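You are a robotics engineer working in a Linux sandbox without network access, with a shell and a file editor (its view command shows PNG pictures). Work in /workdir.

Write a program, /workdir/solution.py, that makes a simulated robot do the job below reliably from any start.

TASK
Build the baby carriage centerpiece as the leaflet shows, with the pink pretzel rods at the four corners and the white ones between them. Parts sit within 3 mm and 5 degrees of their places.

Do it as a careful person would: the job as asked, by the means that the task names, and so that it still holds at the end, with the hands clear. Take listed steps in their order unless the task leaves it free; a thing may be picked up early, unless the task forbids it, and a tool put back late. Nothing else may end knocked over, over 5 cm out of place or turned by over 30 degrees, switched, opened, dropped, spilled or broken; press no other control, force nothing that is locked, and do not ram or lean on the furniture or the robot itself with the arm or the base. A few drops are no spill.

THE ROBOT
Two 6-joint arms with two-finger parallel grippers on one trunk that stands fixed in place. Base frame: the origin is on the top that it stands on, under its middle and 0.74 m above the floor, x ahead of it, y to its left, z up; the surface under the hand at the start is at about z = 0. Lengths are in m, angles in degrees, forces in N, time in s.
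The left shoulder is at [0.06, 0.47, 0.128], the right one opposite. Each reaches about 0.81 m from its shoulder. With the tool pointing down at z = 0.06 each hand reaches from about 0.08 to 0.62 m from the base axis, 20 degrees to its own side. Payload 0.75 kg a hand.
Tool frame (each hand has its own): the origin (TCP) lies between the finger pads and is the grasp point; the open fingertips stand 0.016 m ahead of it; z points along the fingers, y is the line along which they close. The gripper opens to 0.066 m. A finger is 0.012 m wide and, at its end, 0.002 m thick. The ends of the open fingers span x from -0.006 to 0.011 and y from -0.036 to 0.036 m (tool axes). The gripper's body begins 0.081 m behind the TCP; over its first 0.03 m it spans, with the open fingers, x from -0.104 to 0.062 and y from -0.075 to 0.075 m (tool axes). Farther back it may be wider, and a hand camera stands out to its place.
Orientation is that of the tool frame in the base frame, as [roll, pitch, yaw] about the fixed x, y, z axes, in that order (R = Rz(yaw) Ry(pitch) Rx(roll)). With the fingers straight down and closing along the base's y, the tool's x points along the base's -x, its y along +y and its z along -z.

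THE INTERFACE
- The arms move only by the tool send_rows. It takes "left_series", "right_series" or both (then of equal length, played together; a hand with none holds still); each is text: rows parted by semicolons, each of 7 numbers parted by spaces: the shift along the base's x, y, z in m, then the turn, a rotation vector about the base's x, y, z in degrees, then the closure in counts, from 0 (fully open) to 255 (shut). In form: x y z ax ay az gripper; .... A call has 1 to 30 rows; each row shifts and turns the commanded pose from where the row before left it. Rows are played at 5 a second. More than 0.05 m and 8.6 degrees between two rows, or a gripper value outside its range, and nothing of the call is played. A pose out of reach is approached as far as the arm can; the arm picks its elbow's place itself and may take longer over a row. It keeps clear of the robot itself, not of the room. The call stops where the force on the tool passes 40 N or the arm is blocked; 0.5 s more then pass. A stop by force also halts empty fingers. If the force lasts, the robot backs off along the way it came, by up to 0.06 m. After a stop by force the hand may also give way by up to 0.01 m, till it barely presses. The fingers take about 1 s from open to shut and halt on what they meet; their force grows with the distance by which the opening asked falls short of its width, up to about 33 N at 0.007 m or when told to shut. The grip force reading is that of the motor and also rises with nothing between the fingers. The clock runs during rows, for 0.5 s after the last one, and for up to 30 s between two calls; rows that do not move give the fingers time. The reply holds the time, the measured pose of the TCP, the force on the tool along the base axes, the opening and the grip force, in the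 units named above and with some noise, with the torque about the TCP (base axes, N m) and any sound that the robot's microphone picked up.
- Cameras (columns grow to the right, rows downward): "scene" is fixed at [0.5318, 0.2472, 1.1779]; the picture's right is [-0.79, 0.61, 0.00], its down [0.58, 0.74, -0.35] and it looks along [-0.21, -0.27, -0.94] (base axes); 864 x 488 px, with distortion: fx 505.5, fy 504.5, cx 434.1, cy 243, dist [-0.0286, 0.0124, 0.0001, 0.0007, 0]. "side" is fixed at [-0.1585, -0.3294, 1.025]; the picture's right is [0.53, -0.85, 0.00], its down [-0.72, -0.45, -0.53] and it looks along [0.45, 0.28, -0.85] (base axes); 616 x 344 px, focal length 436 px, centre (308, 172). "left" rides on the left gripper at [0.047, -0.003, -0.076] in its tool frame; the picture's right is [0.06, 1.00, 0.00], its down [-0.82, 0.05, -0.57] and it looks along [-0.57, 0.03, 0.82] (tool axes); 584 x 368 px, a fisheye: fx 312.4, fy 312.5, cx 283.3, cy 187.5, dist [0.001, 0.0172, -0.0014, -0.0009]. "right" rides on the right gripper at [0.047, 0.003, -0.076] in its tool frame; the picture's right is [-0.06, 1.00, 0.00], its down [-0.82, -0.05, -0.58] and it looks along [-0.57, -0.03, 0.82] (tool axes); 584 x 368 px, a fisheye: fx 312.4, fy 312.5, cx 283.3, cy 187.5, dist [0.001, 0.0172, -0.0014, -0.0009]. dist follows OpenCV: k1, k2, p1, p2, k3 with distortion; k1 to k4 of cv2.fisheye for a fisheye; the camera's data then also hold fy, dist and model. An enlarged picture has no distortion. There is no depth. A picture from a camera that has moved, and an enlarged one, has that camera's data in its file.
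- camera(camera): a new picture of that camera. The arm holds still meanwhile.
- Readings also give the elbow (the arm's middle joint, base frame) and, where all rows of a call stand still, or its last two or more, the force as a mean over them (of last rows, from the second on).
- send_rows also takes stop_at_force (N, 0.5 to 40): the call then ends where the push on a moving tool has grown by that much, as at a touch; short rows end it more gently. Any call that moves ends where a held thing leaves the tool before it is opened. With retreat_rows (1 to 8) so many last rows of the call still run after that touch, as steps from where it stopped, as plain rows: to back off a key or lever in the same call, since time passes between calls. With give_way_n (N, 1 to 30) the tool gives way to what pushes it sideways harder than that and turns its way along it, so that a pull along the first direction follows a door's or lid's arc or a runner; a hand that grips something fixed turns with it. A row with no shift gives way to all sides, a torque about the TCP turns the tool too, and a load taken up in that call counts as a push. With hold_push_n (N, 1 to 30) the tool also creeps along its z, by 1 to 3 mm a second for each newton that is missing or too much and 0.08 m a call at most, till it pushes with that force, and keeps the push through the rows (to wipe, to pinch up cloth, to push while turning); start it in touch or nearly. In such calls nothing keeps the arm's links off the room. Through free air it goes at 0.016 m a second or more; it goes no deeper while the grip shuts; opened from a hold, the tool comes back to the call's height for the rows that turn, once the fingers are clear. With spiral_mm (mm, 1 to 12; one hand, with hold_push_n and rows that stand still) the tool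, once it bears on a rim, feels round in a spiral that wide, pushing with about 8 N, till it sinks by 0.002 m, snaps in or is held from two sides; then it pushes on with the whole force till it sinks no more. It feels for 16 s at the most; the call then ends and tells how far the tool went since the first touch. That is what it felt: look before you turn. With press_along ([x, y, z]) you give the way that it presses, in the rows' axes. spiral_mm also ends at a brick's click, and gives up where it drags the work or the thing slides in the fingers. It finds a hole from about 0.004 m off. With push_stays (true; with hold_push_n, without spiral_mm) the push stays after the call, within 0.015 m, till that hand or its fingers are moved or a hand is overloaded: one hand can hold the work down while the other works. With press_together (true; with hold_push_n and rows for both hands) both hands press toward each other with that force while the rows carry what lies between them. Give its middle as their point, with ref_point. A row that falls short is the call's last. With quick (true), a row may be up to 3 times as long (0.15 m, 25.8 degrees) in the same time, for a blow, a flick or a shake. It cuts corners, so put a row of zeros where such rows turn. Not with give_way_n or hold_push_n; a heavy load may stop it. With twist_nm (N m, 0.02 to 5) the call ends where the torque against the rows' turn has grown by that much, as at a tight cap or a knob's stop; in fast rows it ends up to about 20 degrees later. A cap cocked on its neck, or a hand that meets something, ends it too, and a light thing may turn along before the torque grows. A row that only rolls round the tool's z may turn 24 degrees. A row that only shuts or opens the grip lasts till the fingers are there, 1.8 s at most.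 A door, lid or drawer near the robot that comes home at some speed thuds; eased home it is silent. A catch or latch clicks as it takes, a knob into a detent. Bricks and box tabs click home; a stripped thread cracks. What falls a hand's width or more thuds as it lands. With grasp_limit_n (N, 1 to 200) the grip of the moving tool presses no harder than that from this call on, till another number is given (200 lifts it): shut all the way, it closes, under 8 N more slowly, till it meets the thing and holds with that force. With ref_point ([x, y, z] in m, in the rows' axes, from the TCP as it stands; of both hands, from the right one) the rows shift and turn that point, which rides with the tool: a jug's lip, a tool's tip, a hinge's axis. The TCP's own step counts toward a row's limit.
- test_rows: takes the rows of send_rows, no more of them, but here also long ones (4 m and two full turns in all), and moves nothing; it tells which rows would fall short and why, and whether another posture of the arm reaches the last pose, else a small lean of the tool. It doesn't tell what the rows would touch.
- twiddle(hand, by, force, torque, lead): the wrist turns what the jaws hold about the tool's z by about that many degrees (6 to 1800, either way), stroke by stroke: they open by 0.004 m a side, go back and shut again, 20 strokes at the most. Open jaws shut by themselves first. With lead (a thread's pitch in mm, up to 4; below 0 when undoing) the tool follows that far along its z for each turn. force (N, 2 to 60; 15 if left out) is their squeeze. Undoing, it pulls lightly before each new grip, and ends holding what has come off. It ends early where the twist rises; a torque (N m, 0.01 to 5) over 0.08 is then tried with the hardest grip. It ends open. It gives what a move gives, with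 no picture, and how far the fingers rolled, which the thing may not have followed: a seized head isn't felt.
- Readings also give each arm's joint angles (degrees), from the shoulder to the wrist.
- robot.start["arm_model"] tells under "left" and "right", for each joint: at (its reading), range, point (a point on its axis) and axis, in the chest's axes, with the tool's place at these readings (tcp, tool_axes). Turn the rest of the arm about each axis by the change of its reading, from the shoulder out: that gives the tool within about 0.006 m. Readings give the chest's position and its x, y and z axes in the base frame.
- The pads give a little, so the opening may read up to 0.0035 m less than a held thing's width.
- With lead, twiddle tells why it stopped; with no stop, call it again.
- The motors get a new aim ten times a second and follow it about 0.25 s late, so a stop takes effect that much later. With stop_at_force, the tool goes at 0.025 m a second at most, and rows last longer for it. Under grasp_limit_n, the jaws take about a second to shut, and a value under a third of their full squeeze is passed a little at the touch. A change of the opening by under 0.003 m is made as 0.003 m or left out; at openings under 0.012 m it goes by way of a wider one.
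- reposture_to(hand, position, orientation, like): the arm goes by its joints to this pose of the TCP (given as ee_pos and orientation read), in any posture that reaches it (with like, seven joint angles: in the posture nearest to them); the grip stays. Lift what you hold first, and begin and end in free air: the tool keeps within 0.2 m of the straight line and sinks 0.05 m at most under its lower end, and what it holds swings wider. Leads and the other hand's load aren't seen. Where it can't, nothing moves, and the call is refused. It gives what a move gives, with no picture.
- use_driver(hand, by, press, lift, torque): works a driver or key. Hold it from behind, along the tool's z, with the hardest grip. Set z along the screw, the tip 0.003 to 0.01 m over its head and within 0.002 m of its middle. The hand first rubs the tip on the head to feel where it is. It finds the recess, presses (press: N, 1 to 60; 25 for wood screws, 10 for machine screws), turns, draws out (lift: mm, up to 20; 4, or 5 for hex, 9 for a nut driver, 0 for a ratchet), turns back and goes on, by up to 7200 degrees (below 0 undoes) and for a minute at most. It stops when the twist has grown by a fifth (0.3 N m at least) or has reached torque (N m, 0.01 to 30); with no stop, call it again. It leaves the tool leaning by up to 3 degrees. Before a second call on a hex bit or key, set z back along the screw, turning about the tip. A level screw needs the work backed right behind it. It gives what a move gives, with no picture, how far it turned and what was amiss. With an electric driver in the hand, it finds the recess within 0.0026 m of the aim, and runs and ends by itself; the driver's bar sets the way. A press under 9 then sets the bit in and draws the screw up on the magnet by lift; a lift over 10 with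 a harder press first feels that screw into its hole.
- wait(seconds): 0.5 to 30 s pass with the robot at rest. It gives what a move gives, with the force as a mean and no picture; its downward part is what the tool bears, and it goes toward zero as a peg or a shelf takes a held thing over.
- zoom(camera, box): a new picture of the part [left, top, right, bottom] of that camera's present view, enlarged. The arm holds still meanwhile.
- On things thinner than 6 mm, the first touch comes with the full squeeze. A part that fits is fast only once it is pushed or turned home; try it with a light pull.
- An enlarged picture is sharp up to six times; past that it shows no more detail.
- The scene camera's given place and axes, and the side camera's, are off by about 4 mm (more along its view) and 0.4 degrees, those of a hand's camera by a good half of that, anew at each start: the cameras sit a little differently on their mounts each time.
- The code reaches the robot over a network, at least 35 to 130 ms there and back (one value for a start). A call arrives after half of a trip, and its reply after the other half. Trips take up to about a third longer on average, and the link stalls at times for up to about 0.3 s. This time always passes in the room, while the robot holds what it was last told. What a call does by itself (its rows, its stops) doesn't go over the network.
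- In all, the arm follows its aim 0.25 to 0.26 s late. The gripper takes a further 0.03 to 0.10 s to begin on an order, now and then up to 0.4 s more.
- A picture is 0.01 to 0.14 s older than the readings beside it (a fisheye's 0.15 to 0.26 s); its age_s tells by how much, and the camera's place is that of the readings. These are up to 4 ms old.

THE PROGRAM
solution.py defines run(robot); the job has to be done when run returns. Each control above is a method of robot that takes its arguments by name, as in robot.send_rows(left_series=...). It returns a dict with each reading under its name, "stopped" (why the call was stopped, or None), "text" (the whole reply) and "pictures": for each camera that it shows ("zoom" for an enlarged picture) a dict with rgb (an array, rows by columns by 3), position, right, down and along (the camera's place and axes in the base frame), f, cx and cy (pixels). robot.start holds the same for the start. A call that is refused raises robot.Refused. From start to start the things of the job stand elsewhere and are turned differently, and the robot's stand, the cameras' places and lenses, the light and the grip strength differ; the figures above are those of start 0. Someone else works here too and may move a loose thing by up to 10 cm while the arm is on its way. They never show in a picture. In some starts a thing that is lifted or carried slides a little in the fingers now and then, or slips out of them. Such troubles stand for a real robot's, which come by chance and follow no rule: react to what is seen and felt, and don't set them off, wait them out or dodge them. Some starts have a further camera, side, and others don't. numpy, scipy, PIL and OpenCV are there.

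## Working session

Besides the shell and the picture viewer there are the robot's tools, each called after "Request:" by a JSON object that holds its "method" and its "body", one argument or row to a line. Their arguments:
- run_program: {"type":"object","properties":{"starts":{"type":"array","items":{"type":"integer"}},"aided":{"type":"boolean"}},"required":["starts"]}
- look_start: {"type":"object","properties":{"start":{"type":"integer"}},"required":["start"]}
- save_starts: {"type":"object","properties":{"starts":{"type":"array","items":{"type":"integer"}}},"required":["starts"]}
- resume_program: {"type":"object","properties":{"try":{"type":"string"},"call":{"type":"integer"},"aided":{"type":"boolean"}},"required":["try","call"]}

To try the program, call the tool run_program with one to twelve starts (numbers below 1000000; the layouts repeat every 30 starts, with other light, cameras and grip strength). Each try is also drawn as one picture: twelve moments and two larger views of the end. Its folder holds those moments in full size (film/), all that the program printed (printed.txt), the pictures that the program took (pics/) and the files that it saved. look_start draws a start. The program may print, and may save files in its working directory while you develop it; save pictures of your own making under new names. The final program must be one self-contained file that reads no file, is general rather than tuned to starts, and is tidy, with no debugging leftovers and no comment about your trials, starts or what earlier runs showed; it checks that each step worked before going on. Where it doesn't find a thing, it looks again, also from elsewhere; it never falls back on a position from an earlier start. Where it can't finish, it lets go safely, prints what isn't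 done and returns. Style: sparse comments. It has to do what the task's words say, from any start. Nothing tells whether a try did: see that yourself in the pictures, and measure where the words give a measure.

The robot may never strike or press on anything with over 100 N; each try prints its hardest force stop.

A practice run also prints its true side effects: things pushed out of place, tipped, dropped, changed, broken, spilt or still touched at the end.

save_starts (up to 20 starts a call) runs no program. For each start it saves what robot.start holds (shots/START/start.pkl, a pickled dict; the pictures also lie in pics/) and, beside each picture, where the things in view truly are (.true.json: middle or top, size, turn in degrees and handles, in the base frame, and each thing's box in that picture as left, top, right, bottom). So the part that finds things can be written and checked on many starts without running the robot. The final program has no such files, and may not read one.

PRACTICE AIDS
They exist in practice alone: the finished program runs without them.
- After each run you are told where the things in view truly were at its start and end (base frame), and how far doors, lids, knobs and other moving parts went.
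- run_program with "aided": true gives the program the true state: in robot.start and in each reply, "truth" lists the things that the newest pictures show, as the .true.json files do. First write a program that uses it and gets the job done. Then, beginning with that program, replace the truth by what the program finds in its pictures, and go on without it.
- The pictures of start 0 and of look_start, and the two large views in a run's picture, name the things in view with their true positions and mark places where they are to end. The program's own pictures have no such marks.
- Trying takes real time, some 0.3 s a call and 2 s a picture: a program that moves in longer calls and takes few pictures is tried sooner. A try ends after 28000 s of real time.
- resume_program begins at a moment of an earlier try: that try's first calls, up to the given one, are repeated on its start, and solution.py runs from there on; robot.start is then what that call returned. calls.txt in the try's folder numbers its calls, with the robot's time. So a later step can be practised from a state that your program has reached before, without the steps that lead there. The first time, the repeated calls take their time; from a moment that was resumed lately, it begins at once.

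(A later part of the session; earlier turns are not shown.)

```bash
cd /workdir; cat src/g_plan.py src/e_belief.py
```

```text
# ---------------------------------------------------------------- planning

# The leaning mast, the things at the table's far side and the arms' bases, with the berth that the robot gives itself.
FURNITURE = mm(((-57, 57), (-57, 57), (0, 75)), ((740, 1200), (-600, 600), (0, 150)),
               *[((-0.28 * z - 55, -0.28 * z + 22), (-26, 26), (z, z + 120)) for z in range(0, 720, 120)],
               *[((-50, x), (b * 470 - y, b * 470 + y), (0, z)) for b in SIDES
                 for x, y, z in ((170, 110, 25), (168, 50, 90), (145, 82, 90), (120, 62, 170))])


def posture_cost(q):
    if q is None or (q < Q_LOW + 4 * DEG).any() or (q > Q_HIGH - 4 * DEG).any() or q[2] < 40 * DEG or q[4] < 15 * DEG:
        return np.inf
    d = q / DEG
    over = np.array([(56 - d[2]) / 10, (d[2] - 150) / 15, (30 - d[4]) / 12, (d[4] - 112) / 8, (abs(d[3]) - 70) / 60,
                     (abs(d[5]) - 150) / 20, (-45 - d[1]) / 30])
    return (np.maximum(over, 0) ** 2).sum()


def arm_balls(side, q, hand):
    """Balls over the whole arm; hand holds those that ride with the tool."""
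    frames = chain(side, q)
    elbow, wrist = frames[2][:3, 3], frames[4][:3, 3]
    links = [np.r_[elbow + s * (wrist - elbow), 0.045] for s in (0, 0.2, 0.4, 0.6, 0.8)]
    links += [np.r_[apply(frames[1], (0, y, UPPER)), 0.026] for y in (-0.02, 0.02)]
    return np.r_[np.c_[apply(frames[-1], hand[:, :3]), hand[:, 3]], links]


def carried(kind, in_hand):
    return np.c_[apply(in_hand, kind.points), np.zeros(len(kind.points))]


class Room:
    """Obstacles: the table, boxes for furniture and things, balls for another arm."""

    def __init__(self, things, balls=None):
        parts = [(FURNITURE, np.eye(4))] + [(kind.boxes, T) for kind, T in things]
        self.R = np.concatenate([[T[:3, :3]] * len(boxes) for boxes, T in parts])
        self.centre = np.concatenate([apply(T, boxes.mean(2)) for boxes, T in parts])
        self.half = np.concatenate([np.ptp(boxes, axis=2) / 2 for boxes, _ in parts])
        self.extent = np.einsum('nij,nj->ni', np.abs(self.R), self.half)
        self.balls = balls

    def clearance(self, balls, enough=0.04, table=True):
        P, r = balls[:, :3], balls[:, 3]
        low, high = (P - r[:, None]).min(0) - enough, (P + r[:, None]).max(0) + enough
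        least = min(enough, (P[:, 2] - r).min()) if table else enough
        near = ((self.centre + self.extent > low) & (self.centre - self.extent < high)).all(1)
        if near.any():
            d = np.abs((P - self.centre[near, None]) @ self.R[near]) - self.half[near, None]
            least = min(least, (np.sqrt((np.maximum(d, 0) ** 2).sum(2)) + np.minimum(d.max(2), 0) - r).min())
        if self.balls is not None:
            least = min(least, (cdist(P, self.balls[:, :3]) - r[:, None] - self.balls[:, 3]).min())
        return least


def joint_line(side, a, b, step=0.02):
    """Postures from a (left out) to b, about one step of the hand apart."""
    sweep = np.abs(b - a) @ (0.45, 0.45, 0.35, 0.2, 0.2, 0.15)
    return [a + s * (b - a) for s in np.linspace(0, 1, int(sweep / step) + 2)[1:]]


def tool_line(side, q, goal, step=0.01):
    """Postures along the straight line to a tool pose, or None if it leaves the arm's reach."""
    start, path = fk(side, q), [q]
    distance, angle = gap(start, goal)
    for s in np.linspace(0, 1, int(max(distance, angle * 0.15) / step) + 2)[1:]:
        q = ik(side, blend(start, goal, s), path[-1])
        if q is None or (q < Q_LOW).any() or (q > Q_HIGH).any() or q[2] < 28 * DEG:
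            return None
        path.append(q)
    return path[1:]


def route(side, start, goal, hand, room):
    """Corners of a free path in joint space; near its ends it may be as tight as they are."""
    def free(q):
        return room.clearance(arm_balls(side, q, hand))

    def ladders(end, ways):
        """Straight ways out from a posture, each with its cost and the room at its top."""
        found = []
        for way in ways:
            rungs, least = [end], free(end)
            need = min(least - 0.002, 0.02)
            while least >= need and len(rungs) < 8:
                if len(rungs) > 1 or not found:
                    found.append((0.08 * len(rungs) + 40 * max(0.022 - least, 0) + 0.2 * (1 - way[2]), rungs, least - 0.002))
                q = ik(side, pose(0.025 * way) @ fk(side, rungs[-1]), rungs[-1])
                if posture_cost(q) == np.inf or free((q + rungs[-1]) / 2) < need:
                    break
                rungs, least = rungs + [q], free(q)
        return cheapest(found, 14)

    def passable(up, vias, down, margin):
        ends = [(rungs[-1], least) for _, rungs, least in (up, down)]
        corners = [ends[0][0], *vias, ends[1][0]]
        if any(free(q) < margin for q in vias):
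            return False
        line = [q for a, b in zip(corners, corners[1:]) for q in joint_line(side, a, b, 0.012)]
        return all(free(line[i]) > min([margin] + [least + 0.08 * np.abs(line[i] - q).max() for q, least in ends])
                   for i in sorted(range(len(line)), key=lambda i: (i % 8 != 3, i % 2)))

    def detours(pairs):
        rng = np.random.default_rng(0)
        for k in range(1200):
            _, up, _, down = pairs[int(rng.uniform() ** 2 * len(pairs))]
            a, b = up[1][-1], down[1][-1]
            back, fold, pitch, swing = rng.uniform((0, -35, -25, -25), (50, 30, 25, 25)) * DEG * rng.uniform(0.15, 1)
            lift = np.array([swing * (k % 3 == 0), -back, fold, 0, back - fold + pitch * (k % 4 == 0), 0])
            shares = [(rng.uniform(),), (0, 1), np.sort(rng.uniform(size=2)), (0, 0.5, 1)][k % 7 % 4]
            vias = [a + np.clip(s + rng.normal(size=6) * 0.35 * (k % 5 > 1), 0, 1) * (b - a) + lift * rng.uniform(0, 1.5) for s in shares]
            for q in vias:
                q[4] = np.clip(q[4], 20 * DEG, 120 * DEG)
            if all(posture_cost(q) < np.inf for q in vias):
                length = np.linalg.norm(np.diff([a, *vias, b], axis=0) * (1, 1, 1, 0.4, 0.4, 0.2), axis=1).sum()
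                yield length + up[0] + down[0], up, vias, down

    slants = [unit((np.cos(a), np.sin(a), rise)) for a in np.arange(0, 360, 30) * DEG for rise in (0.2, 1.2)]
    for ways, margin in (([EZ], 0.022), ([EZ, *slants], 0.022), ([EZ], 0.012), ([EZ, *slants], 0.012)):
        ups, downs = ladders(start, ways), ladders(goal, ways)
        pairs = cheapest([(up[0] + down[0], up, [], down) for up in ups for down in downs], None)
        for paths in (pairs, detours(pairs)):
            for _, up, vias, down in cheapest(paths, None):
                if passable(up, vias, down, margin):
                    return up[1] + vias + down[1][::-1]
    return None


def viewpoints(side, mount, focus, distances, heights=(20, 35, 50, 65, 80)):
    """Postures, with their costs, from which the hand camera has the focus in the free part of its picture."""
    sight = unit((-0.3, 0, 1))
    base = tool_pose(mount[:3, 3], sight, EY)
    for distance in distances:
        for height in np.array(heights) * DEG:
            for bearing in np.arange(0, 360, 15) * DEG:
                out = np.r_[np.cos(height) * np.array([np.cos(bearing), np.sin(bearing)]), np.sin(height)]
                eye = tool_pose(focus + distance * out, -out, np.cross(EZ, out))
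                for roll in np.array([0, 180, 60, -60, 120, -120]) * DEG:
                    q = ik(side, eye @ turn(EZ, roll) @ inv(base))
                    if posture_cost(q) < 3:
                        yield posture_cost(q), q, eye[:3, 3]


# ---------------------------------------------------------------- one Kalman filter over all poses

def adjoint(T):
    R = T[:3, :3]
    A = np.zeros((6, 6))
    A[:3, :3] = A[3:, 3:] = R
    A[:3, 3:] = np.cross(T[:3, 3], R.T).T
    return A


def moved_cov(cov, T):
    """A covariance given in the frame T, seen from the frame in which T is given."""
    return adjoint(T) @ cov @ adjoint(T).T


class Belief:
    def __init__(self):
        self.P, self.frames = np.zeros((0, 0)), []

    def grow(self, frame, cov):
        self.P = block_diag(self.P, cov)
        self.frames.append(frame)
        return slice(len(self.P) - len(cov), len(self.P))

    def link(self, a, b):
        """How the state's errors move frame b relative to frame a, in b's axes."""
        return adjoint(inv(b.T)) @ (b.sensitivity() - (a.sensitivity() if a else 0))

    def doubt(self, a, b):
        H = self.link(a, b)
        return H @ self.P @ H.T

    def observe(self, a, b, info, pull):
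        """Takes in a measurement of b relative to a, given in information form about the present estimate."""
        def between():
            return inv(a.T) @ b.T if a else b.T

        H = self.link(a, b)
        PH = self.P @ H.T
        S = H @ PH
        gain = np.linalg.inv(np.eye(6) + info @ S)
        goal = between() @ twist(S @ gain @ pull)
        step = PH @ gain @ pull
        for _ in range(3):
            for frame in self.frames:
                frame.correct(step[frame.at])
            step = PH @ np.linalg.solve(S + 1e-10 * np.eye(6), untwist(inv(between()) @ goal))
        self.P = self.P - PH @ gain @ info @ PH.T
        self.P = (self.P + self.P.T) / 2


class Frame:
    """A pose relative to a parent frame, with its share of the filter's state."""

    def __init__(self, belief, parent, local, cov):
        self.belief, self.parent, self.local = belief, parent, local
        self.at = belief.grow(self, cov)

    @property
    def T(self):
        return self.parent.T @ self.local if self.parent else self.local

    def sensitivity(self):
        S = self.parent.sensitivity() if self.parent else np.zeros((6, len(self.belief.P)))
        S[:, self.at] = adjoint(self.T)
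        return S

    def correct(self, step):
        self.local = self.local @ twist(step)

    def loosen(self, cov):
        self.belief.P[self.at, self.at] += cov

    def reset(self, parent, local, cov):
        self.parent, self.local = parent, local
        self.belief.P[self.at] = self.belief.P[:, self.at] = 0
        self.loosen(cov)

    def attach(self, parent):
        H, P = self.belief.link(parent, self), self.belief.P
        self.parent, self.local = parent, inv(parent.T) @ self.T if parent else self.T
        P[self.at] = H @ P
        P[:, self.at] = P @ H.T

    def rides_on(self, other):
        return self is other or bool(self.parent) and self.parent.rides_on(other)


class Thing(Frame):
    def __init__(self, belief, kind, parent, local, cov):
        super().__init__(belief, parent, local, cov)
        self.kind, self.rest, self.origin = kind, np.eye(4), None
        self.seat, self.placed, self.home = None, None, False
        self.setbacks, self.shunned = 0, []

    @property
    def root(self):
        return self.parent.root if isinstance(self.parent, Thing) else self

    @property
    def steady(self):
        return self.kind in (CHASSIS, DECK, HOOD, *STOCK)

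    def play(self):
        """How it may have moved unnoticed, as a covariance in its own frame."""
        if self.seat:
            way = np.r_[self.local[:3, :3].T @ self.seat.way, 0, 0, 0]
            return spread(0.6, 0.6, 0.6, 2, 2, 2) + np.outer(way, way) * (4 * MM) ** 2
        if isinstance(self.parent, Thing):
            return spread(1.5, 1.5, 1, 3, 3, 3)
        if self.parent:
            return moved_cov(spread(5, 0.3, 5, 1.5, 8, 1.5), inv(self.local) @ pose(PAD))
        about = pose(self.kind.middle, self.rest[:3, :3].T)
        return moved_cov(spread(6, 6, 0.1, 0.05, 0.05, 3) if self.steady else spread(5, 5, 5, 7, 14, 5), about)


class Missing(Failed):
    def __init__(self, thing):
        super().__init__(f'the {thing.kind.name} is not where it was')
        self.thing = thing


class Stuck(Missing):
    def __init__(self, thing):
        Failed.__init__(self, f'there is no way to fit the {thing.kind.name}')
        self.thing = thing


class Dropped(Failed):
    def __init__(self, thing):
        super().__init__(f'the {thing.kind.name} slipped out of the fingers')
        self.thing = thing
```

```bash
cd /workdir; cat src/c_parts.py
```

```text
# ---------------------------------------------------------------- the parts

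def mm(*values):
    return np.array(values, float) * MM


SIDES = (1, -1)
QUADRANTS = [(a, b) for a in SIDES for b in SIDES]
UPRIGHT = turn(EX, np.pi / 2)
PAD, EYE = mm(3, 0, 8), mm(47, 0, -76)
OPEN = 0.0659


class Kind:
    """A kind of thing: its looks, collision boxes (mm), grasps, symmetries, poses at rest and the grip that it bears (N).

    Spare grasps are for when it lies or stands in an awkward way.
    """

    def __init__(self, name, shape, boxes, grasps=(), turns=(), rests=(np.eye(4),), spin=None, tips=((0, 0, 0),),
                 squeeze=200, spare=(), grid=0.02):
        self.name, self.shape, self.grasps, self.rests, self.spin = name, shape, list(grasps), rests, spin
        self.tips, self.squeeze, self.spare = mm(*tips), squeeze, list(spare)
        self.turns = [np.eye(4), *turns]
        self.boxes = np.sort(np.array(boxes, float).reshape(-1, 3, 2), 2) * MM
        grids = [np.meshgrid(*[np.linspace(a, b, int((b - a) / grid) + 2) for a, b in box]) for box in self.boxes]
        self.points = np.concatenate([np.stack(g, -1).reshape(-1, 3) for g in grids])
        self.middle = (self.points.min(0) + self.points.max(0)) / 2
        self.from_above = sorted((g for g in self.grasps + self.spare if (rests[0] @ g.T)[2, 2] < -0.5
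                                  and abs((rests[0] @ g.T)[2, 1]) < 0.1), key=lambda g: g.cost)[:24]


class Grasp:
    """A tool pose in a part's frame, the width that the fingers meet and how much it is disliked."""

    def __init__(self, T, width, cost, play=0.015):
        self.T, self.width, self.cost = T, width, cost
        self.opening = min(width + play, OPEN)


def pinches(point, closing, along, width, tilts, cost=0.0, best=0, depth=8, play=15):
    """Grasps that close along one axis, the tool leaning about it; the tips go depth mm beyond the point."""
    return [Grasp(tool_pose(mm(*point), rot(np.multiply(closing, t * DEG)) @ along, np.multiply(closing, s))
                  @ pose(-mm(3.5, 0, 16 - depth)), width * MM, cost + ((abs(t) - best) / 45) ** 2, play * MM)
            for t in tilts for s in SIDES]


def leanings(*angles):
    return sorted({s * a for a in angles for s in SIDES})


def around(axis, step):
    return [turn(axis, a * DEG) for a in range(step, 360, step)]


def peg(shape, foot, tip, r, chamfer):
    foot, tip = mm(*foot), mm(*tip)
    neck = tip - unit(tip - foot) * chamfer * MM
    shape.tube(foot, neck, r * MM, DOWEL).tube(neck, tip, r * MM, DOWEL, rings=(0, 1), r_end=(r - chamfer) * MM)


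def slotted_block(shape, x, low, top):
    shape.box(mm(x - 11, x + 11), mm(-9, 9), mm(low, top), DOWEL)
    shape.box(mm(x - 4.5, x + 4.5), mm(-2.5, 2.5), mm(top - 0.1, top + 0.02), DARK)


def chassis_kind():
    s = Shape().box(mm(-95, 95), mm(-48, 48), mm(37, 45), WOOD).box(mm(-82, 82), mm(-40, 40), mm(0, 37), WOOD)
    boxes, grasps = [(-95, 95, -48, 48, 37, 45), (-82, 82, -40, 40, 0, 37)], []
    post = mm((77, 30), (83.5, 30), (83.5, 35), (88.5, 35), (88.5, 30), (95, 30), (95, 48), (77, 48), (77, 41.5),
              (82, 41.5), (82, 36.5), (77, 36.5))
    for a, b in QUADRANTS:
        for x0, x1, y0, y1 in mm((77, 95, 41.5, 48), (82, 95, 36.5, 41.5), (77, 95, 35, 36.5), (77, 83.5, 30, 35),
                                 (88.5, 95, 30, 35)):
            s.box((a * x0, a * x1), (b * y0, b * y1), mm(45, 100), WOOD, weight=0)
        for u, v in zip(post * (a, b), np.roll(post * (a, b), -1, 0)):
            s.lines += [(np.r_[u, 0.1], np.r_[v, 0.1], 1), (np.r_[u, 0.045], np.r_[u, 0.1], 1)]
        peg(s, (a * 89, b * 42, 100), (a * 89, b * 42, 112), 3.5, 1.3)
        s.tube(mm(a * 56, b * 40, 30), mm(a * 56, b * 50, 30), 0.009, DOWEL)
        peg(s, (a * 56, b * 50, 30), (a * 56, b * 72, 30), 4, 1.1)
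        boxes += [(a * 77, a * 95, b * 30, b * 48, 45, 100), (a * 85.5, a * 92.5, b * 38.5, b * 45.5, 100, 112),
                  (a * 52, a * 60, b * 40, b * 72, 26, 34)]
        for closing in (EX, EY):
            grasps += pinches((a * 86, b * 39, 91), closing, -EZ, 18, leanings(0, 20, 40), depth=14)
    return Kind('chassis', s, boxes, grasps, around(EZ, 180))


ROD_HOLES = [(x, y) for x in (-18, 20, 58) for y in (-34, 0, 34) if (x, y) != (20, 0)]


def deck_kind():
    s = Shape().box(mm(-100, 100), mm(-52, 52), mm(0, 26), WHITE)
    for a, b in QUADRANTS:
        s.hole(mm(a * 89, b * 42, 26), EZ, 0.004)
    for b in SIDES:
        s.hole(mm(89, b * 20, 26), EZ, 0.00375)
    for x, y in ROD_HOLES:
        s.hole(mm(x, y, 26), EZ, 0.0065)
    for x in (-80, -52):
        peg(s, (x, 0, 26), (x, 0, 37.5), 4, 1.2)
    slotted_block(s, 20, 26, 52)
    grasps = (pinches((20, 0, 43), EX, -EZ, 22, leanings(0, 15, 30, 45), depth=12)
              + pinches((20, 0, 43), EY, -EZ, 18, leanings(0, 15, 30, 45), cost=0.6, depth=12))
    return Kind('deck', s, [(-100, 100, -52, 52, 0, 26), (9, 31, -9, 9, 26, 52), (-84, -48, -4, 4, 26, 38)], grasps,
                tips=[(a * 89, b * 42, 0) for a, b in QUADRANTS])


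def panel_kind(name, half):
    s = Shape().box(mm(-half, half), mm(-2.1, 2.1), mm(0, 54), PINK)
    grasps = pinches((0, 0, 46), EY, -EZ, 4, leanings(0, 15, 30, 45), depth=16)
    return Kind(name, s, [(-half, half, -2, 2, 0, 54)], grasps, around(EZ, 180),
                [shift(z=0.002) @ UPRIGHT], tips=[(a * half, 0, 0) for a in SIDES])


def wheel_kind():
    s = Shape().tube(mm(0, -5, 0), mm(0, 5, 0), 0.0275, TEAL, rings=(0.5, 0.5))
    for b in SIDES:
        s.tube(mm(0, b * 5, 0), mm(0, b * 5.96, 0), 0.0275, TEAL, rings=(0, 1), r_end=0.02655)
        s.tube(mm(0, b * 5, 0), mm(0, b * 5.98, 0), 0.0215, COATING, rings=(0, 1))
        s.tube(mm(0, b * 5, 0), mm(0, b * 6, 0), 0.0099, DOWEL, rings=(0, 1))
        s.hole(mm(0, b * 6, 0), EY, 0.0055, 0.7)
    spins = [np.eye(4)] + around(EY, 30)
    grasps = [g for S in spins for g in pinches((0, 0, 0), S[:3, 0], -S[:3, 2], 55, leanings(35, 45, 55), best=42, depth=7)]
    spare = [g for S in spins for g in pinches((0, 0, 0), S[:3, 0], -S[:3, 2], 55, leanings(58, 75), cost=1, best=58, depth=2)]
    return Kind('wheel', s, [(-27.5, 27.5, -6, 6, -15, 15), (-15, 15, -6, 6, -27.5, 27.5), (-23, 23, -6, 6, -23, 23)],
                grasps, spins[1:] + [turn(EZ, np.pi) @ S for S in spins], [shift(z=0.006) @ UPRIGHT], EY, spare=spare)


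def hood_kind():
    s = Shape()

    def arc(r, a):
        return np.c_[0.03 - r * np.sin(a), r * np.cos(a)]

    for y in (mm(-28.7, -24.9), mm(24.9, 28.7)):
        s.prism(np.r_[mm((30, 0)), arc(0.0599, np.linspace(0, np.pi / 2, 9))], *y, PINK, UPRIGHT, creases=False)
        s.lines += [(mm(30, v, 0), mm(30, v, 60), 1) for v in y / MM]
    a = np.linspace(0, 82, 6) * DEG
    for i in range(5):
        s.prism(np.r_[arc(0.06, a[i:i + 2]), arc(0.056, a[i:i + 2][::-1])], -0.0249, 0.0249, PINK if i % 2 else WHITE, UPRIGHT)
    s.box(mm(-30, 30), mm(-24.9, 24.9), mm(0, 8.1), PINK).hole(mm(16, 0, 8.1), EZ, 0.005)
    grasps = pinches((7, 0, 26), EY, -EZ, 58, leanings(0, 15, 30, 45))
    spare = [g for point, depth in (((7, 0, 26), 8), ((14, 0, 44), 6), ((-12, 0, 16), 6))
             for g in pinches(point, EY, -EZ, 58, leanings(0, 15, 30, 45, 60, 75, 90), cost=1, depth=depth)]
    return Kind('hood', s, [(-30, 30, -29, 29, 0, 35), (-18, 30, -29, 29, 35, 60)], grasps, tips=[(-12, 0, 0), (16, 0, 0)],
                rests=[np.eye(4), shift(z=0.03) @ turn(EY, np.pi / 2)], spare=spare)


def handle_kind():
    grip = np.array([22.3, 0, 70.5])
    s = Shape().tube(mm(*grip) - mm(0, 26.7, 0), mm(*grip) + mm(0, 26.7, 0), 0.008, TEAL)
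    for y in (-20, 20):
        s.tube(mm(0, y, 0), mm(0, y, 1.2), 0.00225, DOWEL, rings=(1, 0), r_end=0.00345)
        s.tube(mm(0, y, 1.2), mm(0, y, 42.2), 0.00345, DOWEL, rings=(0, 0))
        s.tube(mm(0, y, 42.2), mm(grip[0], y, grip[2]), 0.00345, DOWEL, rings=(0, 0))
    grasps = pinches(grip, EY, -EZ, 54, leanings(0, 15, 28, 40, 52, 68) + [-85, -100], depth=4)
    for R in (rot(EY * -a * DEG) for a in (45, 68, 93, 115)):
        grasps += pinches(grip, R[:, 0], -R[:, 2], 16, leanings(0, 20, 40), cost=3, depth=3)
    for y in (-20, 20):
        grasps += pinches((0, y, 36), EY, -EZ, 7, (-40, -54, -68, -85, -100), cost=2, depth=5)
    spare, knee = [], np.array([0, 0, 42.2])
    for point, axis in (((0, 0, 22), EZ), ((0, 0, 35), EZ), (0.65 * knee + 0.35 * grip, unit(grip - knee))):
        for y, roll in ((y, roll) for y in (-20, 20) for roll in leanings(0, 12, 24, 36, 48)):
            closing = rot(axis * roll * DEG) @ EY
            spare += pinches(np.add(point, (0, y, 0)), closing, np.cross(closing, axis), 7, leanings(0, 12, 24, 36, 48, 60),
                             cost=3 + (roll / 45) ** 2, depth=4, play=10)
    boxes = [(-4, 4, b * 16, b * 24, 0, 46) for b in SIDES] + [(0, 20, b * 16, b * 24, 44, 64) for b in SIDES]
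    # It lies on its grip and its feet, or the feet are propped up on something.
    rests = [shift(z=0.008 - apply(R, mm(*grip))[2]) @ R for R in (turn(EY, a * DEG) for a in (68.5, 92))]
    return Kind('handle', s, boxes + [(15, 30, -27, 27, 63, 78)], grasps, rests=rests, tips=[(0, -20, 0), (0, 20, 0)], spare=spare)


def rod_kind(name, paint):
    r, low, top = 0.0074, 0.0483, 0.1232
    s = Shape().tube(mm(0, 0, 0), (0, 0, low), 0.0056, CRUST, rings=(1, 0)).tube((0, 0, low), (0, 0, top), r, COATING, rings=(0, 0))
    for z, a, coat, ring in ((low, np.linspace(0, -0.71, 3), COATING, 3), (top, np.linspace(0, 1.45, 5), paint, 1)):
        for u, v in zip(a, a[1:]):
            s.tube((0, 0, z + r * np.sin(u)), (0, 0, z + r * np.sin(v)), r * np.cos(u), coat, rings=(0, ring), r_end=r * np.cos(v))
    closings = [(np.cos(a), np.sin(a), 0) for a in np.arange(0, 180, 15) * DEG]
    grasps = [g for c in closings for g in pinches((0, 0, 118), c, -EZ, 15, leanings(0, 15, 30, 45), best=8, depth=10)]
    spare = [g for c in closings for g in pinches((0, 0, 116), c, -EZ, 15, leanings(52, 64, 77, 90), 2, best=50, depth=3, play=9)]
    for g in grasps:
        end_on = unit(apply(g.T, EYE))[2] > np.cos(10 * DEG)
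        g.cost = 3 * g.cost + 1.5 * end_on
    return Kind(name, s, [(-7.2, 7.2, -7.2, 7.2, 0, 131)], grasps, around(EZ, 15), [shift(z=r) @ turn(EY, np.pi / 2)], EZ,
                squeeze=5, spare=spare)


def sign_kind():
    s = Shape().box(mm(-4, 4), mm(-2, 2), mm(0, 125), WOOD)
    t = np.linspace(0, np.pi, 21)
    half = np.c_[16 * np.sin(t) ** 3, 13 * np.cos(t) - 5 * np.cos(2 * t) - 2 * np.cos(3 * t) - np.cos(4 * t)]
    half = half * 0.0018125 + (0, 0.1484)
    for a in SIDES:
        rim = half * (a, 1)
        for piece in (rim[2:15], np.r_[rim[[2, 14, 16]], [(0, rim[16, 1]), (0, rim[2, 1])]], rim[[16, 18, 2]]):
            piece = piece[ConvexHull(piece).vertices]
            s.prism(piece, -0.0035, 0.0035, PINK, UPRIGHT, weight=0)
        s.lines += [((u[0], y, u[1]), (v[0], y, v[1]), 1) for u, v in zip(rim[2:18], rim[3:]) for y in (-0.0035, 0.0035)]
    grasps = pinches((0, 0, 149), EY, -EZ, 7, leanings(0, 15, 30, 45, 60, 75), best=20, depth=16)
    return Kind('sign', s, [(-4, 4, -2, 2, 0, 125), (-29, 29, -3.5, 3.5, 125, 170)], grasps, around(EZ, 180),
                [shift(z=0.002) @ turn(EX, 89.3 * DEG)], squeeze=10,
                spare=pinches((0, 0, 156), EX, -EZ, 58, leanings(62, 75, 90), best=50, depth=0))


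def rod_rack_kind():
    s = Shape().box(mm(-56, 116), mm(-122.5, 29.5), mm(0, 26), BOARD)
    slotted_block(s, 0, 26, 52)
    for y in (22, -18):
        s.hole(mm(70.5, y, 26), EZ, 0.00375)
    return Kind('rod rack', s, [(-56, 116, -122.5, 29.5, 0, 26), (-11, 11, -9, 9, 26, 52)])


def leaflet_kind():
    s = Shape().prism(mm((0, 0), (148, 0), (148, 257)), -0.21, 0.21, WHITE, UPRIGHT)
    return Kind('leaflet', s, [(x, 152, -212, 212, 0, (x + 20) * 1.74) for x in range(-2, 130, 16)])


def kitchen_kind(counter, wall):
    """The counter to the right and the wall to the left, given where each may begin (mm)."""
    s = Shape().box(mm(330, 900), mm(-1100, -573), mm(146, 182), COATING, weight=0)
    s.box(mm(-100, 750), mm(-598, 598), mm(-30, 0), BOARD, weight=0)
    s.lines += [(mm(x, y, z), mm(720, y, z), 1) for x, y, z in ((-50, -598, 0), (-50, 598, 0), (330, -573, 182), (330, -573, 146))]
    return Kind('kitchen', s, [(210, 1200, -900, counter, 0, 190), (190, 1200, -900, counter - 35, 0, 225), (-600, 1200, wall, 900, 0, 1500)],
                grid=1)


CHASSIS, DECK, WHEEL, HOOD, HANDLE, SIGN = chassis_kind(), deck_kind(), wheel_kind(), hood_kind(), handle_kind(), sign_kind()
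LONG_PANEL, END_PANEL = panel_kind('long panel', 81.5), panel_kind('end panel', 34.5)
WHITE_ROD, PINK_ROD = rod_kind('white rod', WHITE), rod_kind('pink rod', PINK)
ROD_RACK, LEAFLET = rod_rack_kind(), leaflet_kind()
KITCHEN, UNSEEN_KITCHEN = kitchen_kind(-570, 592), kitchen_kind(-515, 572)
FIXTURES = LEAFLET, KITCHEN, UNSEEN_KITCHEN
PANEL_RACK = Kind('panel rack', Shape().box(mm(-100, 100), mm(-193, 50.5), mm(0, 19.5), BOARD), [(-100, 100, -193, 51, 0, 20)])

STOCK = {
    PANEL_RACK: [(LONG_PANEL, pose(mm(0, y, 8))) for y in (-26, 26)] + [(END_PANEL, pose(mm(x, -78, 8))) for x in (-50, 50)]
    + [(WHEEL, pose(mm(x, y, 35.3))) for y in (-173, -128) for x in (-45, 45)],
    ROD_RACK: [(SIGN, pose(mm(0, 0, 28)))] + [(WHITE_ROD, pose(mm(x, y, 8))) for y in (-54.5, -98.5) for x in (-30, 10, 50, 90)],
}


class Seat:
    """A part's place on the chassis or the deck: how far it slides in, from how far out it has to come (mm), and which way."""

    def __init__(self, base, T, stroke, headroom=0, way=EZ):
        self.base, self.T, self.stroke, self.headroom, self.way = base, T, stroke * MM, headroom * MM, way


def rod_seats(corner):
    return [Seat(DECK, pose(mm(x, y, 6)), 20, 60) for x, y in ROD_HOLES if (x != 20 and y != 0) == corner]


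# The leaflet's steps, grouped by what the arms can do without moving the carriage.
STAGES = [
    [(LONG_PANEL, [Seat(CHASSIS, pose(mm(0, b * 39, 45)), 55) for b in SIDES]),
     (END_PANEL, [Seat(CHASSIS, flat(a * 0.086, 0, np.pi / 2, 0.045), 55) for a in SIDES])],
    [(DECK, [Seat(CHASSIS, pose(mm(0, 0, 100)), 12)])],
    [(WHEEL, [Seat(CHASSIS, pose(mm(a * 56, b * 56, 30)), 22, way=b * EY) for a, b in QUADRANTS])],
    [(HOOD, [Seat(DECK, pose(mm(-68, 0, 26)), 11.5)]),
     (HANDLE, [Seat(DECK, pose(mm(89, 0, 5)), 21)]),
     (WHITE_ROD, rod_seats(False)),
     (PINK_ROD, rod_seats(True)),
     (SIGN, [Seat(DECK, pose(mm(20, 0, 26)), 26, 105)])],
]


# ---------------------------------------------------------------- the robot's body

def finger_ring(b, width, z, pad=0.0):
    s = (0.0155 - z) / 0.041
    x0, x1, y0, y1 = mm(-1.1, 8.9, -0.1, 1.3) + s * mm(-14.8, 7.9, 4.1, 18.9) + pad * np.array([-1, 1, -0.3, 1])
    return np.array([(x, b * (width / 2 + y), z + pad) for x, y in ((x0, y0), (x1, y0), (x1, y1), (x0, y1))])


def finger_outline(width):
    s = Shape()
    for b in SIDES:
        tip, root = finger_ring(b, width, 0.0155), finger_ring(b, width, -0.0255)
        s.frustum(tip, root, FINGER, 0)
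        s.lines += [(tip[0], tip[1], 1), (tip[1], tip[2], 1), (tip[0], root[0], 1), (tip[2], root[2], 1)]
    return s


def hand_mask(width):
    """The gripper as something that hides the view."""
    s = Shape()
    for b in SIDES:
        middle = finger_ring(b, width, -0.0255, 0.0008)
        y0, y1 = b * (width / 2 + 0.007), b * (width / 2 + 0.034)
        s.frustum(finger_ring(b, width, 0.0155, 0.0008), middle, ROBOT, 0)
        s.frustum(middle, np.array([(-0.03, y0, -0.062), (0.031, y0, -0.062), (0.031, y1, -0.062), (-0.03, y1, -0.062)]), ROBOT, 0)
        s.box(mm(-24, 24), (y0, y1), mm(-85, -62), ROBOT, weight=0)
    s.box(mm(-42, 27), mm(-77, 77), mm(-132, -80), ROBOT, weight=0)
    s.box(mm(-106, -40), mm(-23, 23), mm(-150, -78), ROBOT, weight=0)
    s.box(mm(25, 64), mm(-14, 14), mm(-125, -84), ROBOT, weight=0)
    return s.tube(mm(0, 0, -225), mm(0, 0, -130), 0.042, ROBOT, weight=0)


BODY = mm(*[(x, y, -104, 27) for x in (-17, 4) for y in (-54, -27, 0, 27, 54)], (50, 0, -80, 17), (42, 0, -104, 22),
          (-55, 0, -122, 28), (-78, 0, -103, 31), (-72, 0, -130, 28), (0, 0, -145, 42), (0, 0, -175, 42), (0, 0, -205, 45))


def hand_balls(width):
    """Balls (x, y, z, radius) that cover the fingers, and after them the gripper's body."""
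    balls = []
    for z, x0, x1, y, r in mm((14, 0, 8, 1.2, 1.5), (9, -1.5, 8, 2.6, 2.3), (2, -3, 8.5, 4.6, 3.6), (-7, -4.5, 8.5, 7, 5.3),
                              (-18, -6.5, 8.5, 10, 7.5), (-32, -10, 11, 14, 10), (-48, -15, 17, 18, 13), (-65, -15, 17, 20, 14)):
        balls += [(x, b * (width / 2 + y), z, r) for x in np.linspace(x0, x1, 3) for b in SIDES]
    return np.r_[balls, BODY]
```

```bash
cd /workdir; cat tmp/t3.py; cat tmp/t46.py; cat tmp/devhead.py; cat rv.py | head -60; cat restore.py; cat tmp/t42.py; cat tmp/fake.py; cat sub.py
```

```text
from rv import *
run,a,b=sys.argv[1],int(sys.argv[2]),int(sys.argv[3])
L=load(run);base=None
for e in L:
    if not a<=e[1]<=b: continue
    if e[0]=='move':
        side,before,goal,q,lead,way,trim,free,rows,held=e[2]
        print(e[1],side[0],'want',(goal-before)/DEG,'miss',(q-goal)/DEG,'mm',(fk(side,q)[:3,3]-fk(side,goal)[:3,3])/MM)
    if e[0]=='fit':
        f=e[2];k=KINDS[f['kind']]
        print(e[1],'   ',f['cam'],f['kind'],f"{f['support']:.2f}/{f['count']}",'tip step',(apply(f['T'],k.tips[0])-apply(f['prior'],k.tips[0]))/MM)
from state import *
import glob,re
for d in sorted(glob.glob('runs/01[2-6]_start*')):
    run=d[5:]
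    try: L=load(run)
    except Exception: continue
    o=[]
    for e in L:
        if e[0]=='call' and 'out of reach' in e[4].get('text',''):
            l=[l for l in e[4]['text'].split('\n') if 'out of reach' in l][0];side=l.split()[0]
            o.append((e[1],side[0],re.search(r'\(row \d+: ([^;(]*)',l).group(1)[-22:],np.array(e[4][side+'_joint angles'])[[0,1,3,4,5,6]].round().astype(int).tolist()))
    if o: print(run,len(o),o[:3])
q=np.array([-18,-18,150,20,70,-120.5])*DEG
B=arm_balls('right',q,hand_balls(.017))
r=Room([])
c=[r.clearance(b[None],1,False) for b in B[:-7]];i=np.argmin(c);print(c[i],hand_balls(.017)[i],B[i])
fr=chain('right',q);print([f[:3,3].round(3) for f in fr])


# ================= development only
import pickle, time, os
LOG = []; OUT = open('trace.txt', 'w', buffering=1)
class Spy:
    def __init__(s, robot): s.robot, s.start, s.Refused, s.n, s.clock = robot, robot.start, robot.Refused, 0, 0
    def __getattr__(s, name):
        def call(**kw):
            s.n += 1
            r = getattr(s.robot, name)(**kw)
            s.clock = r.get('clock', s.clock)
            LOG.append(('call', s.n, name, kw, {k: v for k, v in r.items() if k != 'pictures'}))
            if r.get('stopped'): print(s.n, 'STOPPED', r['stopped'][:90], file=OUT)
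            return r
        return call
SPY = [None]; WORLD = [None]
def trace(what, *a):
    n = SPY[0].n
    if what in ('fit', 'locate'):
        view, thing, fit, shape, others, blur = a
        w = WORLD[0]
        LOG.append((what, n, dict(cam=view.name, camT=view.T.copy(), kind=getattr(thing, 'kind', thing).name, idx=w.things.index(thing) if what == 'fit' else -1,
            prior=thing.T.copy() if what == 'fit' else None, T=fit.T, support=fit.support, count=fit.count, blur=blur, info=getattr(fit, 'info', None), pull=getattr(fit, 'pull', None),
            things=[(t.kind.name, t.T.astype(np.float32)) for t in w.things],
            arms={k: (x.q.copy(), x.offset.copy(), x.width, x.camera.local.copy()) for k, x in w.arms.items()})))
    elif what == 'log':
        LOG.append((a[0], n, a[1:]))
    else:
        with np.printoptions(precision=2, suppress=True, linewidth=200):
            print(n, f'{SPY[0].clock:.0f}s', what, *[round(x, 2) if isinstance(x, float) else x for x in a], file=OUT)
_init = World.__init__
def _init2(self, robot):
    WORLD[0] = self; _init(self, robot)
World.__init__ = _init2
_read = Arm.read
def _read2(self, reply):
    before = self.q.copy(); _read(self, reply)
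    LOG.append(('arm', SPY[0].n, self.side, before, self.q.copy(), None if self.aim is None else self.aim.copy(), self.held.kind.name if self.held else None))
Arm.read = _read2
main = run
def run(robot):
    SPY[0] = Spy(robot); t0 = time.time()
    try: main(SPY[0])
    finally:
        pickle.dump(LOG, open('log.pkl', 'wb')); print(f'real {time.time()-t0:.0f}s cpu {time.process_time():.0f}s calls {SPY[0].n}')
"""./py rv.py RUN n1 n2 ... [s=scale c=cols]: overlays of the fits made on those pictures"""
from dev import *
KINDS={k.name:k for k in globals().values() if isinstance(k,Kind)}
def load(run): return pickle.load(open(f'runs/{run}/log.pkl','rb'))
def picn(run,L,n):
    fs=sorted((f for f in glob.glob(f'runs/{run}/pics/*.png') if not os.path.basename(f).startswith('000')),key=lambda f:int(os.path.basename(f).split('_')[0]))
    ns=[e[1] for e in L if e[0]=='call' and e[2] in('camera','zoom')]
    return lv(fs[len(fs)-len(ns)+ns.index(n)])
def overlay(run,L,n,size=584,raw=False):
    n=max(e[1] for e in L if e[0]=='call' and e[2] in('camera','zoom') and e[1]<=n)
    v=picn(run,L,n);fs=[e[2] for e in L if e[0] in('fit','locate') and e[1]==n];sc=size/v.size[0]
    im=cv2.resize(v.rgb[:,:,::-1].copy(),None,fx=sc,fy=sc,interpolation=cv2.INTER_AREA if sc<1 else cv2.INTER_CUBIC);txt=f'{n}'
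    for k,f in enumerate(fs):
        v.T=f['camT'];col=[(255,0,0),(0,200,0),(0,0,255),(255,0,255),(0,255,255)][k%5]
        txt+=f" {f['kind'][:7]} {f['support']:.2f}/{f['count']}"
        if raw: continue
        oth=[(KINDS[nm].shape,T.astype(float)) for j,(nm,T) in enumerate(f['things']) if j!=f['idx']]+[(hand_mask(a[2]),fk(s,a[0]+a[1])) for s,a in f['arms'].items()]
        for p in Edges(KINDS[f['kind']].shape,f['T'],v,oth,step=5/sc).uv: cv2.circle(im,tuple(int(x) for x in((p+.5)*sc-.5)*16),14,col,-1,cv2.LINE_AA,4)
    cv2.putText(im,txt,(3,14),0,.45,(0,0,0),3);cv2.putText(im,txt,(3,14),0,.45,(0,255,255),1)
    return im
def tile(ims,cols,path='tmp/a.png'):
    h=max(i.shape[0] for i in ims);w=max(i.shape[1] for i in ims);rows=[]
    for r in range(0,len(ims),cols):
        h=max(i.shape[0] for i in ims[r:r+cols]);row=np.zeros((h,w*min(cols,len(ims)),3),np.uint8)
        for k,i in enumerate(ims[r:r+cols]): row[:i.shape[0],k*w:k*w+i.shape[1]]=i
        rows.append(row)
    cv2.imwrite(path,np.vstack(rows))
if __name__=='__main__':
    if os.path.exists('tmp/a.png'): os.remove('tmp/a.png')
    o=dict(a.split('=') for a in sys.argv[1:] if '=' in a);ims=[]
    for a in sys.argv[1:]:
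        if 'start' in a: run=a;L=load(run)
        elif '=' not in a: ims.append(overlay(run,L,int(a),int(o.get('s',500)),'raw' in o))
    tile(ims,int(o.get('c',3)))
"""restore(run,n): a Builder whose things are as believed at call n of a logged run"""
from state import *
def restore(run,n,L=None):
    L=L or load(run);f=[e[2] for e in L if e[0]=='fit' and e[1]<=n][-1]
    last=[e[2] for e in L if e[0]=='locate' and e[1]<=n]
    w=Builder(Fake(0));w.things=[]
    for nm,T in f['things']:
        if nm=='kitchen': w.kitchen=w.add(KITCHEN,None,ortho(T),spread(0,4,0,0,0,0));continue
        t=w.add(KINDS[nm],None,ortho(T),spread(.3,.3,.3,.2,.2,.2))
        t.rest=min(t.kind.rests,key=lambda R:np.linalg.norm(R[2,:3]-t.T[2,:3]))
    for stage in STAGES:
        for kind,seats in stage:
            for s in seats:
                base=w.all_of(s.base)[0]
                for t in w.all_of(kind):
                    if not t.parent and np.linalg.norm(apply(t.T,kind.middle)-apply(base.T@s.T,kind.middle))<.012:
                        loc=inv(base.T)@t.T;t.reset(base,loc,spread(.3,.3,.3,.2,.2,.2));t.seat,t.home=s,True
                        t.placed=min((s.T@S for S in kind.turns+[turn(EZ,np.pi)]*(kind is DECK)),key=lambda P:gap(P,loc)[1])
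    for rack,parts in STOCK.items():
        r=w.all_of(rack)[0]
        for t in w.things:
            if not t.parent and t is not r and any(np.linalg.norm((r.T@T)[:3,3]-t.T[:3,3])<.008 for _,T in parts): t.reset(r,inv(r.T)@t.T,spread(.3,.3,.3,.2,.2,.2))
    for a in w.arms.values(): a.q=PARKED.copy()
    w.chance,w.unchecked,w.shoves=np.random.default_rng(0),[],0
    return w
def plot(w,extra=(),path='tmp/a.png',s=900):
    im=np.full((int(.8*s),int(1.3*s),3),255,np.uint8);P=lambda p:(int((.65-p[1])*s),int((.7-p[0])*s))
    for k,T,col in [(t.kind,t.T,(0,0,0)) for t in w.things]+[(k,T,(0,0,255)) for k,T in extra]:
        for b in k.boxes:
            c=apply(T,np.array([(x,y,z) for x in b[0] for y in b[1] for z in b[2]]));h=cv2.convexHull(np.array([P(p) for p in c]))
            cv2.polylines(im,[h],True,col,1)
    for sh in SHOULDER.values(): cv2.circle(im,P(sh),8,(255,0,0),2)
    return im
import sys; sys.path.insert(0,'tmp')
from restore import *
import fake
def cont(w,name):
    fake.world=lambda n:w
    fake.dry(name)
c=sys.argv[1]
if c=='13': w=restore('015_start13',481)
if c=='32': w=restore('015_start32',2000)
if c=='18':
    L=load('015_start18');w=restore('015_start18',537,L)
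    T=max([e[2] for e in L if e[0]=='locate' and e[1]==537],key=lambda f:f['support'])['T']
    w.all_of(HOOD)[0].local=flat(T[0,3],T[1,3],yaw_of(T));w.all_of(HOOD)[0].setbacks=1
if c=='35':
    w=restore('015_start35',1577)
    for t in w.all_of(WHITE_ROD):
        if t.seat and w.off_seat(t)[1]>4*DEG: t.home=False;t.setbacks=1;print('leaning',t.seat.T[:3,3])
print([(t.kind.name,t.T[:3,3].round(2).tolist()) for t in w.things if not t.home and t.kind not in FIXTURES])
cont(w,int(c))
"""kinematic dry run of the whole job"""
from dev import *
import dev, time
from t_search import truth
class Fake:
    class Refused(Exception): pass
    def __init__(s,n): s.start=pickle.load(open(f'shots/{n}/start.pkl','rb'))
def follow(s,path,free=True): s.q=np.array(path[-1])-s.offset; s.width=s.width if s.closure==255 else OPEN*(1-s.closure/255)
Arm.follow=follow; Arm.resync=lambda s:setattr(s,'astray',False)
def op(s,w): s.set_opening(w); s.width=min(w,OPEN)
Arm.open=op
def world(n):
    Builder.build.__globals__['trace']=lambda *a:0
    w=Builder(Fake(n));tr=truth(n)
    for k,T in tr.items():
        if k is HANDLE: T=T@pose(-apply(k.rests[0],k.middle)*(1,1,0))@k.rests[0]
        if k is HANDLE and n==13: T=flat(.211,-.434,97*DEG,.019)@turn(EY,93*DEG)@pose(-HANDLE.middle)
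        t=w.add(k,None,T,ON_TABLE);t.rest=k.rests[0]
        for p,S in STOCK.get(k,()): w.add(p,t,S,ON_TABLE)
    v=w.lenses['scene'];v.name='scene';w.survey_kitchen(v)
    for t in np.random.default_rng(n).permutation(w.all_of(WHITE_ROD))[:4]: t.kind=PINK_ROD
    for a in w.arms.values(): a.q=PARKED.copy()
    return w
def dry(n,verbose=False):
    w=world(n);t0=time.time();o=[]
    if len(w.things)<24: print(n,'incomplete',[t.kind.name for t in w.things if not t.parent]);return
    def tr(what,*a):
        if what=='shove': o.append(f'<{a[2][0]} {a[3][:4]} {a[0][0]:.2f},{a[0][1]:.2f},{a[1]:.0f}>')
        if what=='plan': o.append(f'{a[0][0]}{a[1][0]}{a[2]:.1f}')
        if what=='detour': o.append(f'[detour {a[0][:4]} {a[1]:.1f} {a[2]:.1f}]')
        if what=='TROUBLE':
            o.append('!'+a[0][-34:])
            if sum(x[0]=='!' for x in o)>2: raise KeyboardInterrupt
        if verbose and what in('vantage',): o.append(f'(h{a[3]:.1f})')
    Builder.build.__globals__['trace']=tr
    ci=w.close_in
    def close_in(arm,thing,grasp):
        def shut(l): arm.width=grasp.width;arm.closure=255;return arm.width
        arm.shut=shut;ci(arm,thing,grasp)
    w.close_in=close_in;w.picture=lambda *a:1;w.rethink=lambda *a,**k:False;w.see=lambda *a,**k:1.0;w.doubt=lambda *a:0;w.in_sight=lambda *a:np.zeros((9,3))
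    w.survey,w.calibrate_mount=lambda:0,lambda a:0
    try: w.build(); o.append('parked' if w.park_both() else 'NOPARK')
    except (Failed,KeyboardInterrupt) as e: o.append('FAILED')
    print(n,f'{time.time()-t0:.0f}s',*o,flush=True);return w
if __name__=='__main__':
    for n in map(int,sys.argv[1:]): dry(n)
def sub(f,a,b):
    f='/workdir/src/'+f+'.py' if '/' not in f else f
    s=open(f).read();assert s.count(a)==1,(f,a[:60],s.count(a));open(f,'w').write(s.replace(a,b))
def cut(f,a,b,new):
    """replace from the start of a up to the start of b (None = end of file)"""
    f='/workdir/src/'+f+'.py' if '/' not in f else f
    s=open(f).read();assert s.count(a)==1,(f,a[:60],s.count(a));i=s.index(a);j=len(s) if b is None else s.index(b,i+1)
    open(f,'w').write(s[:i]+new+s[j:])
```

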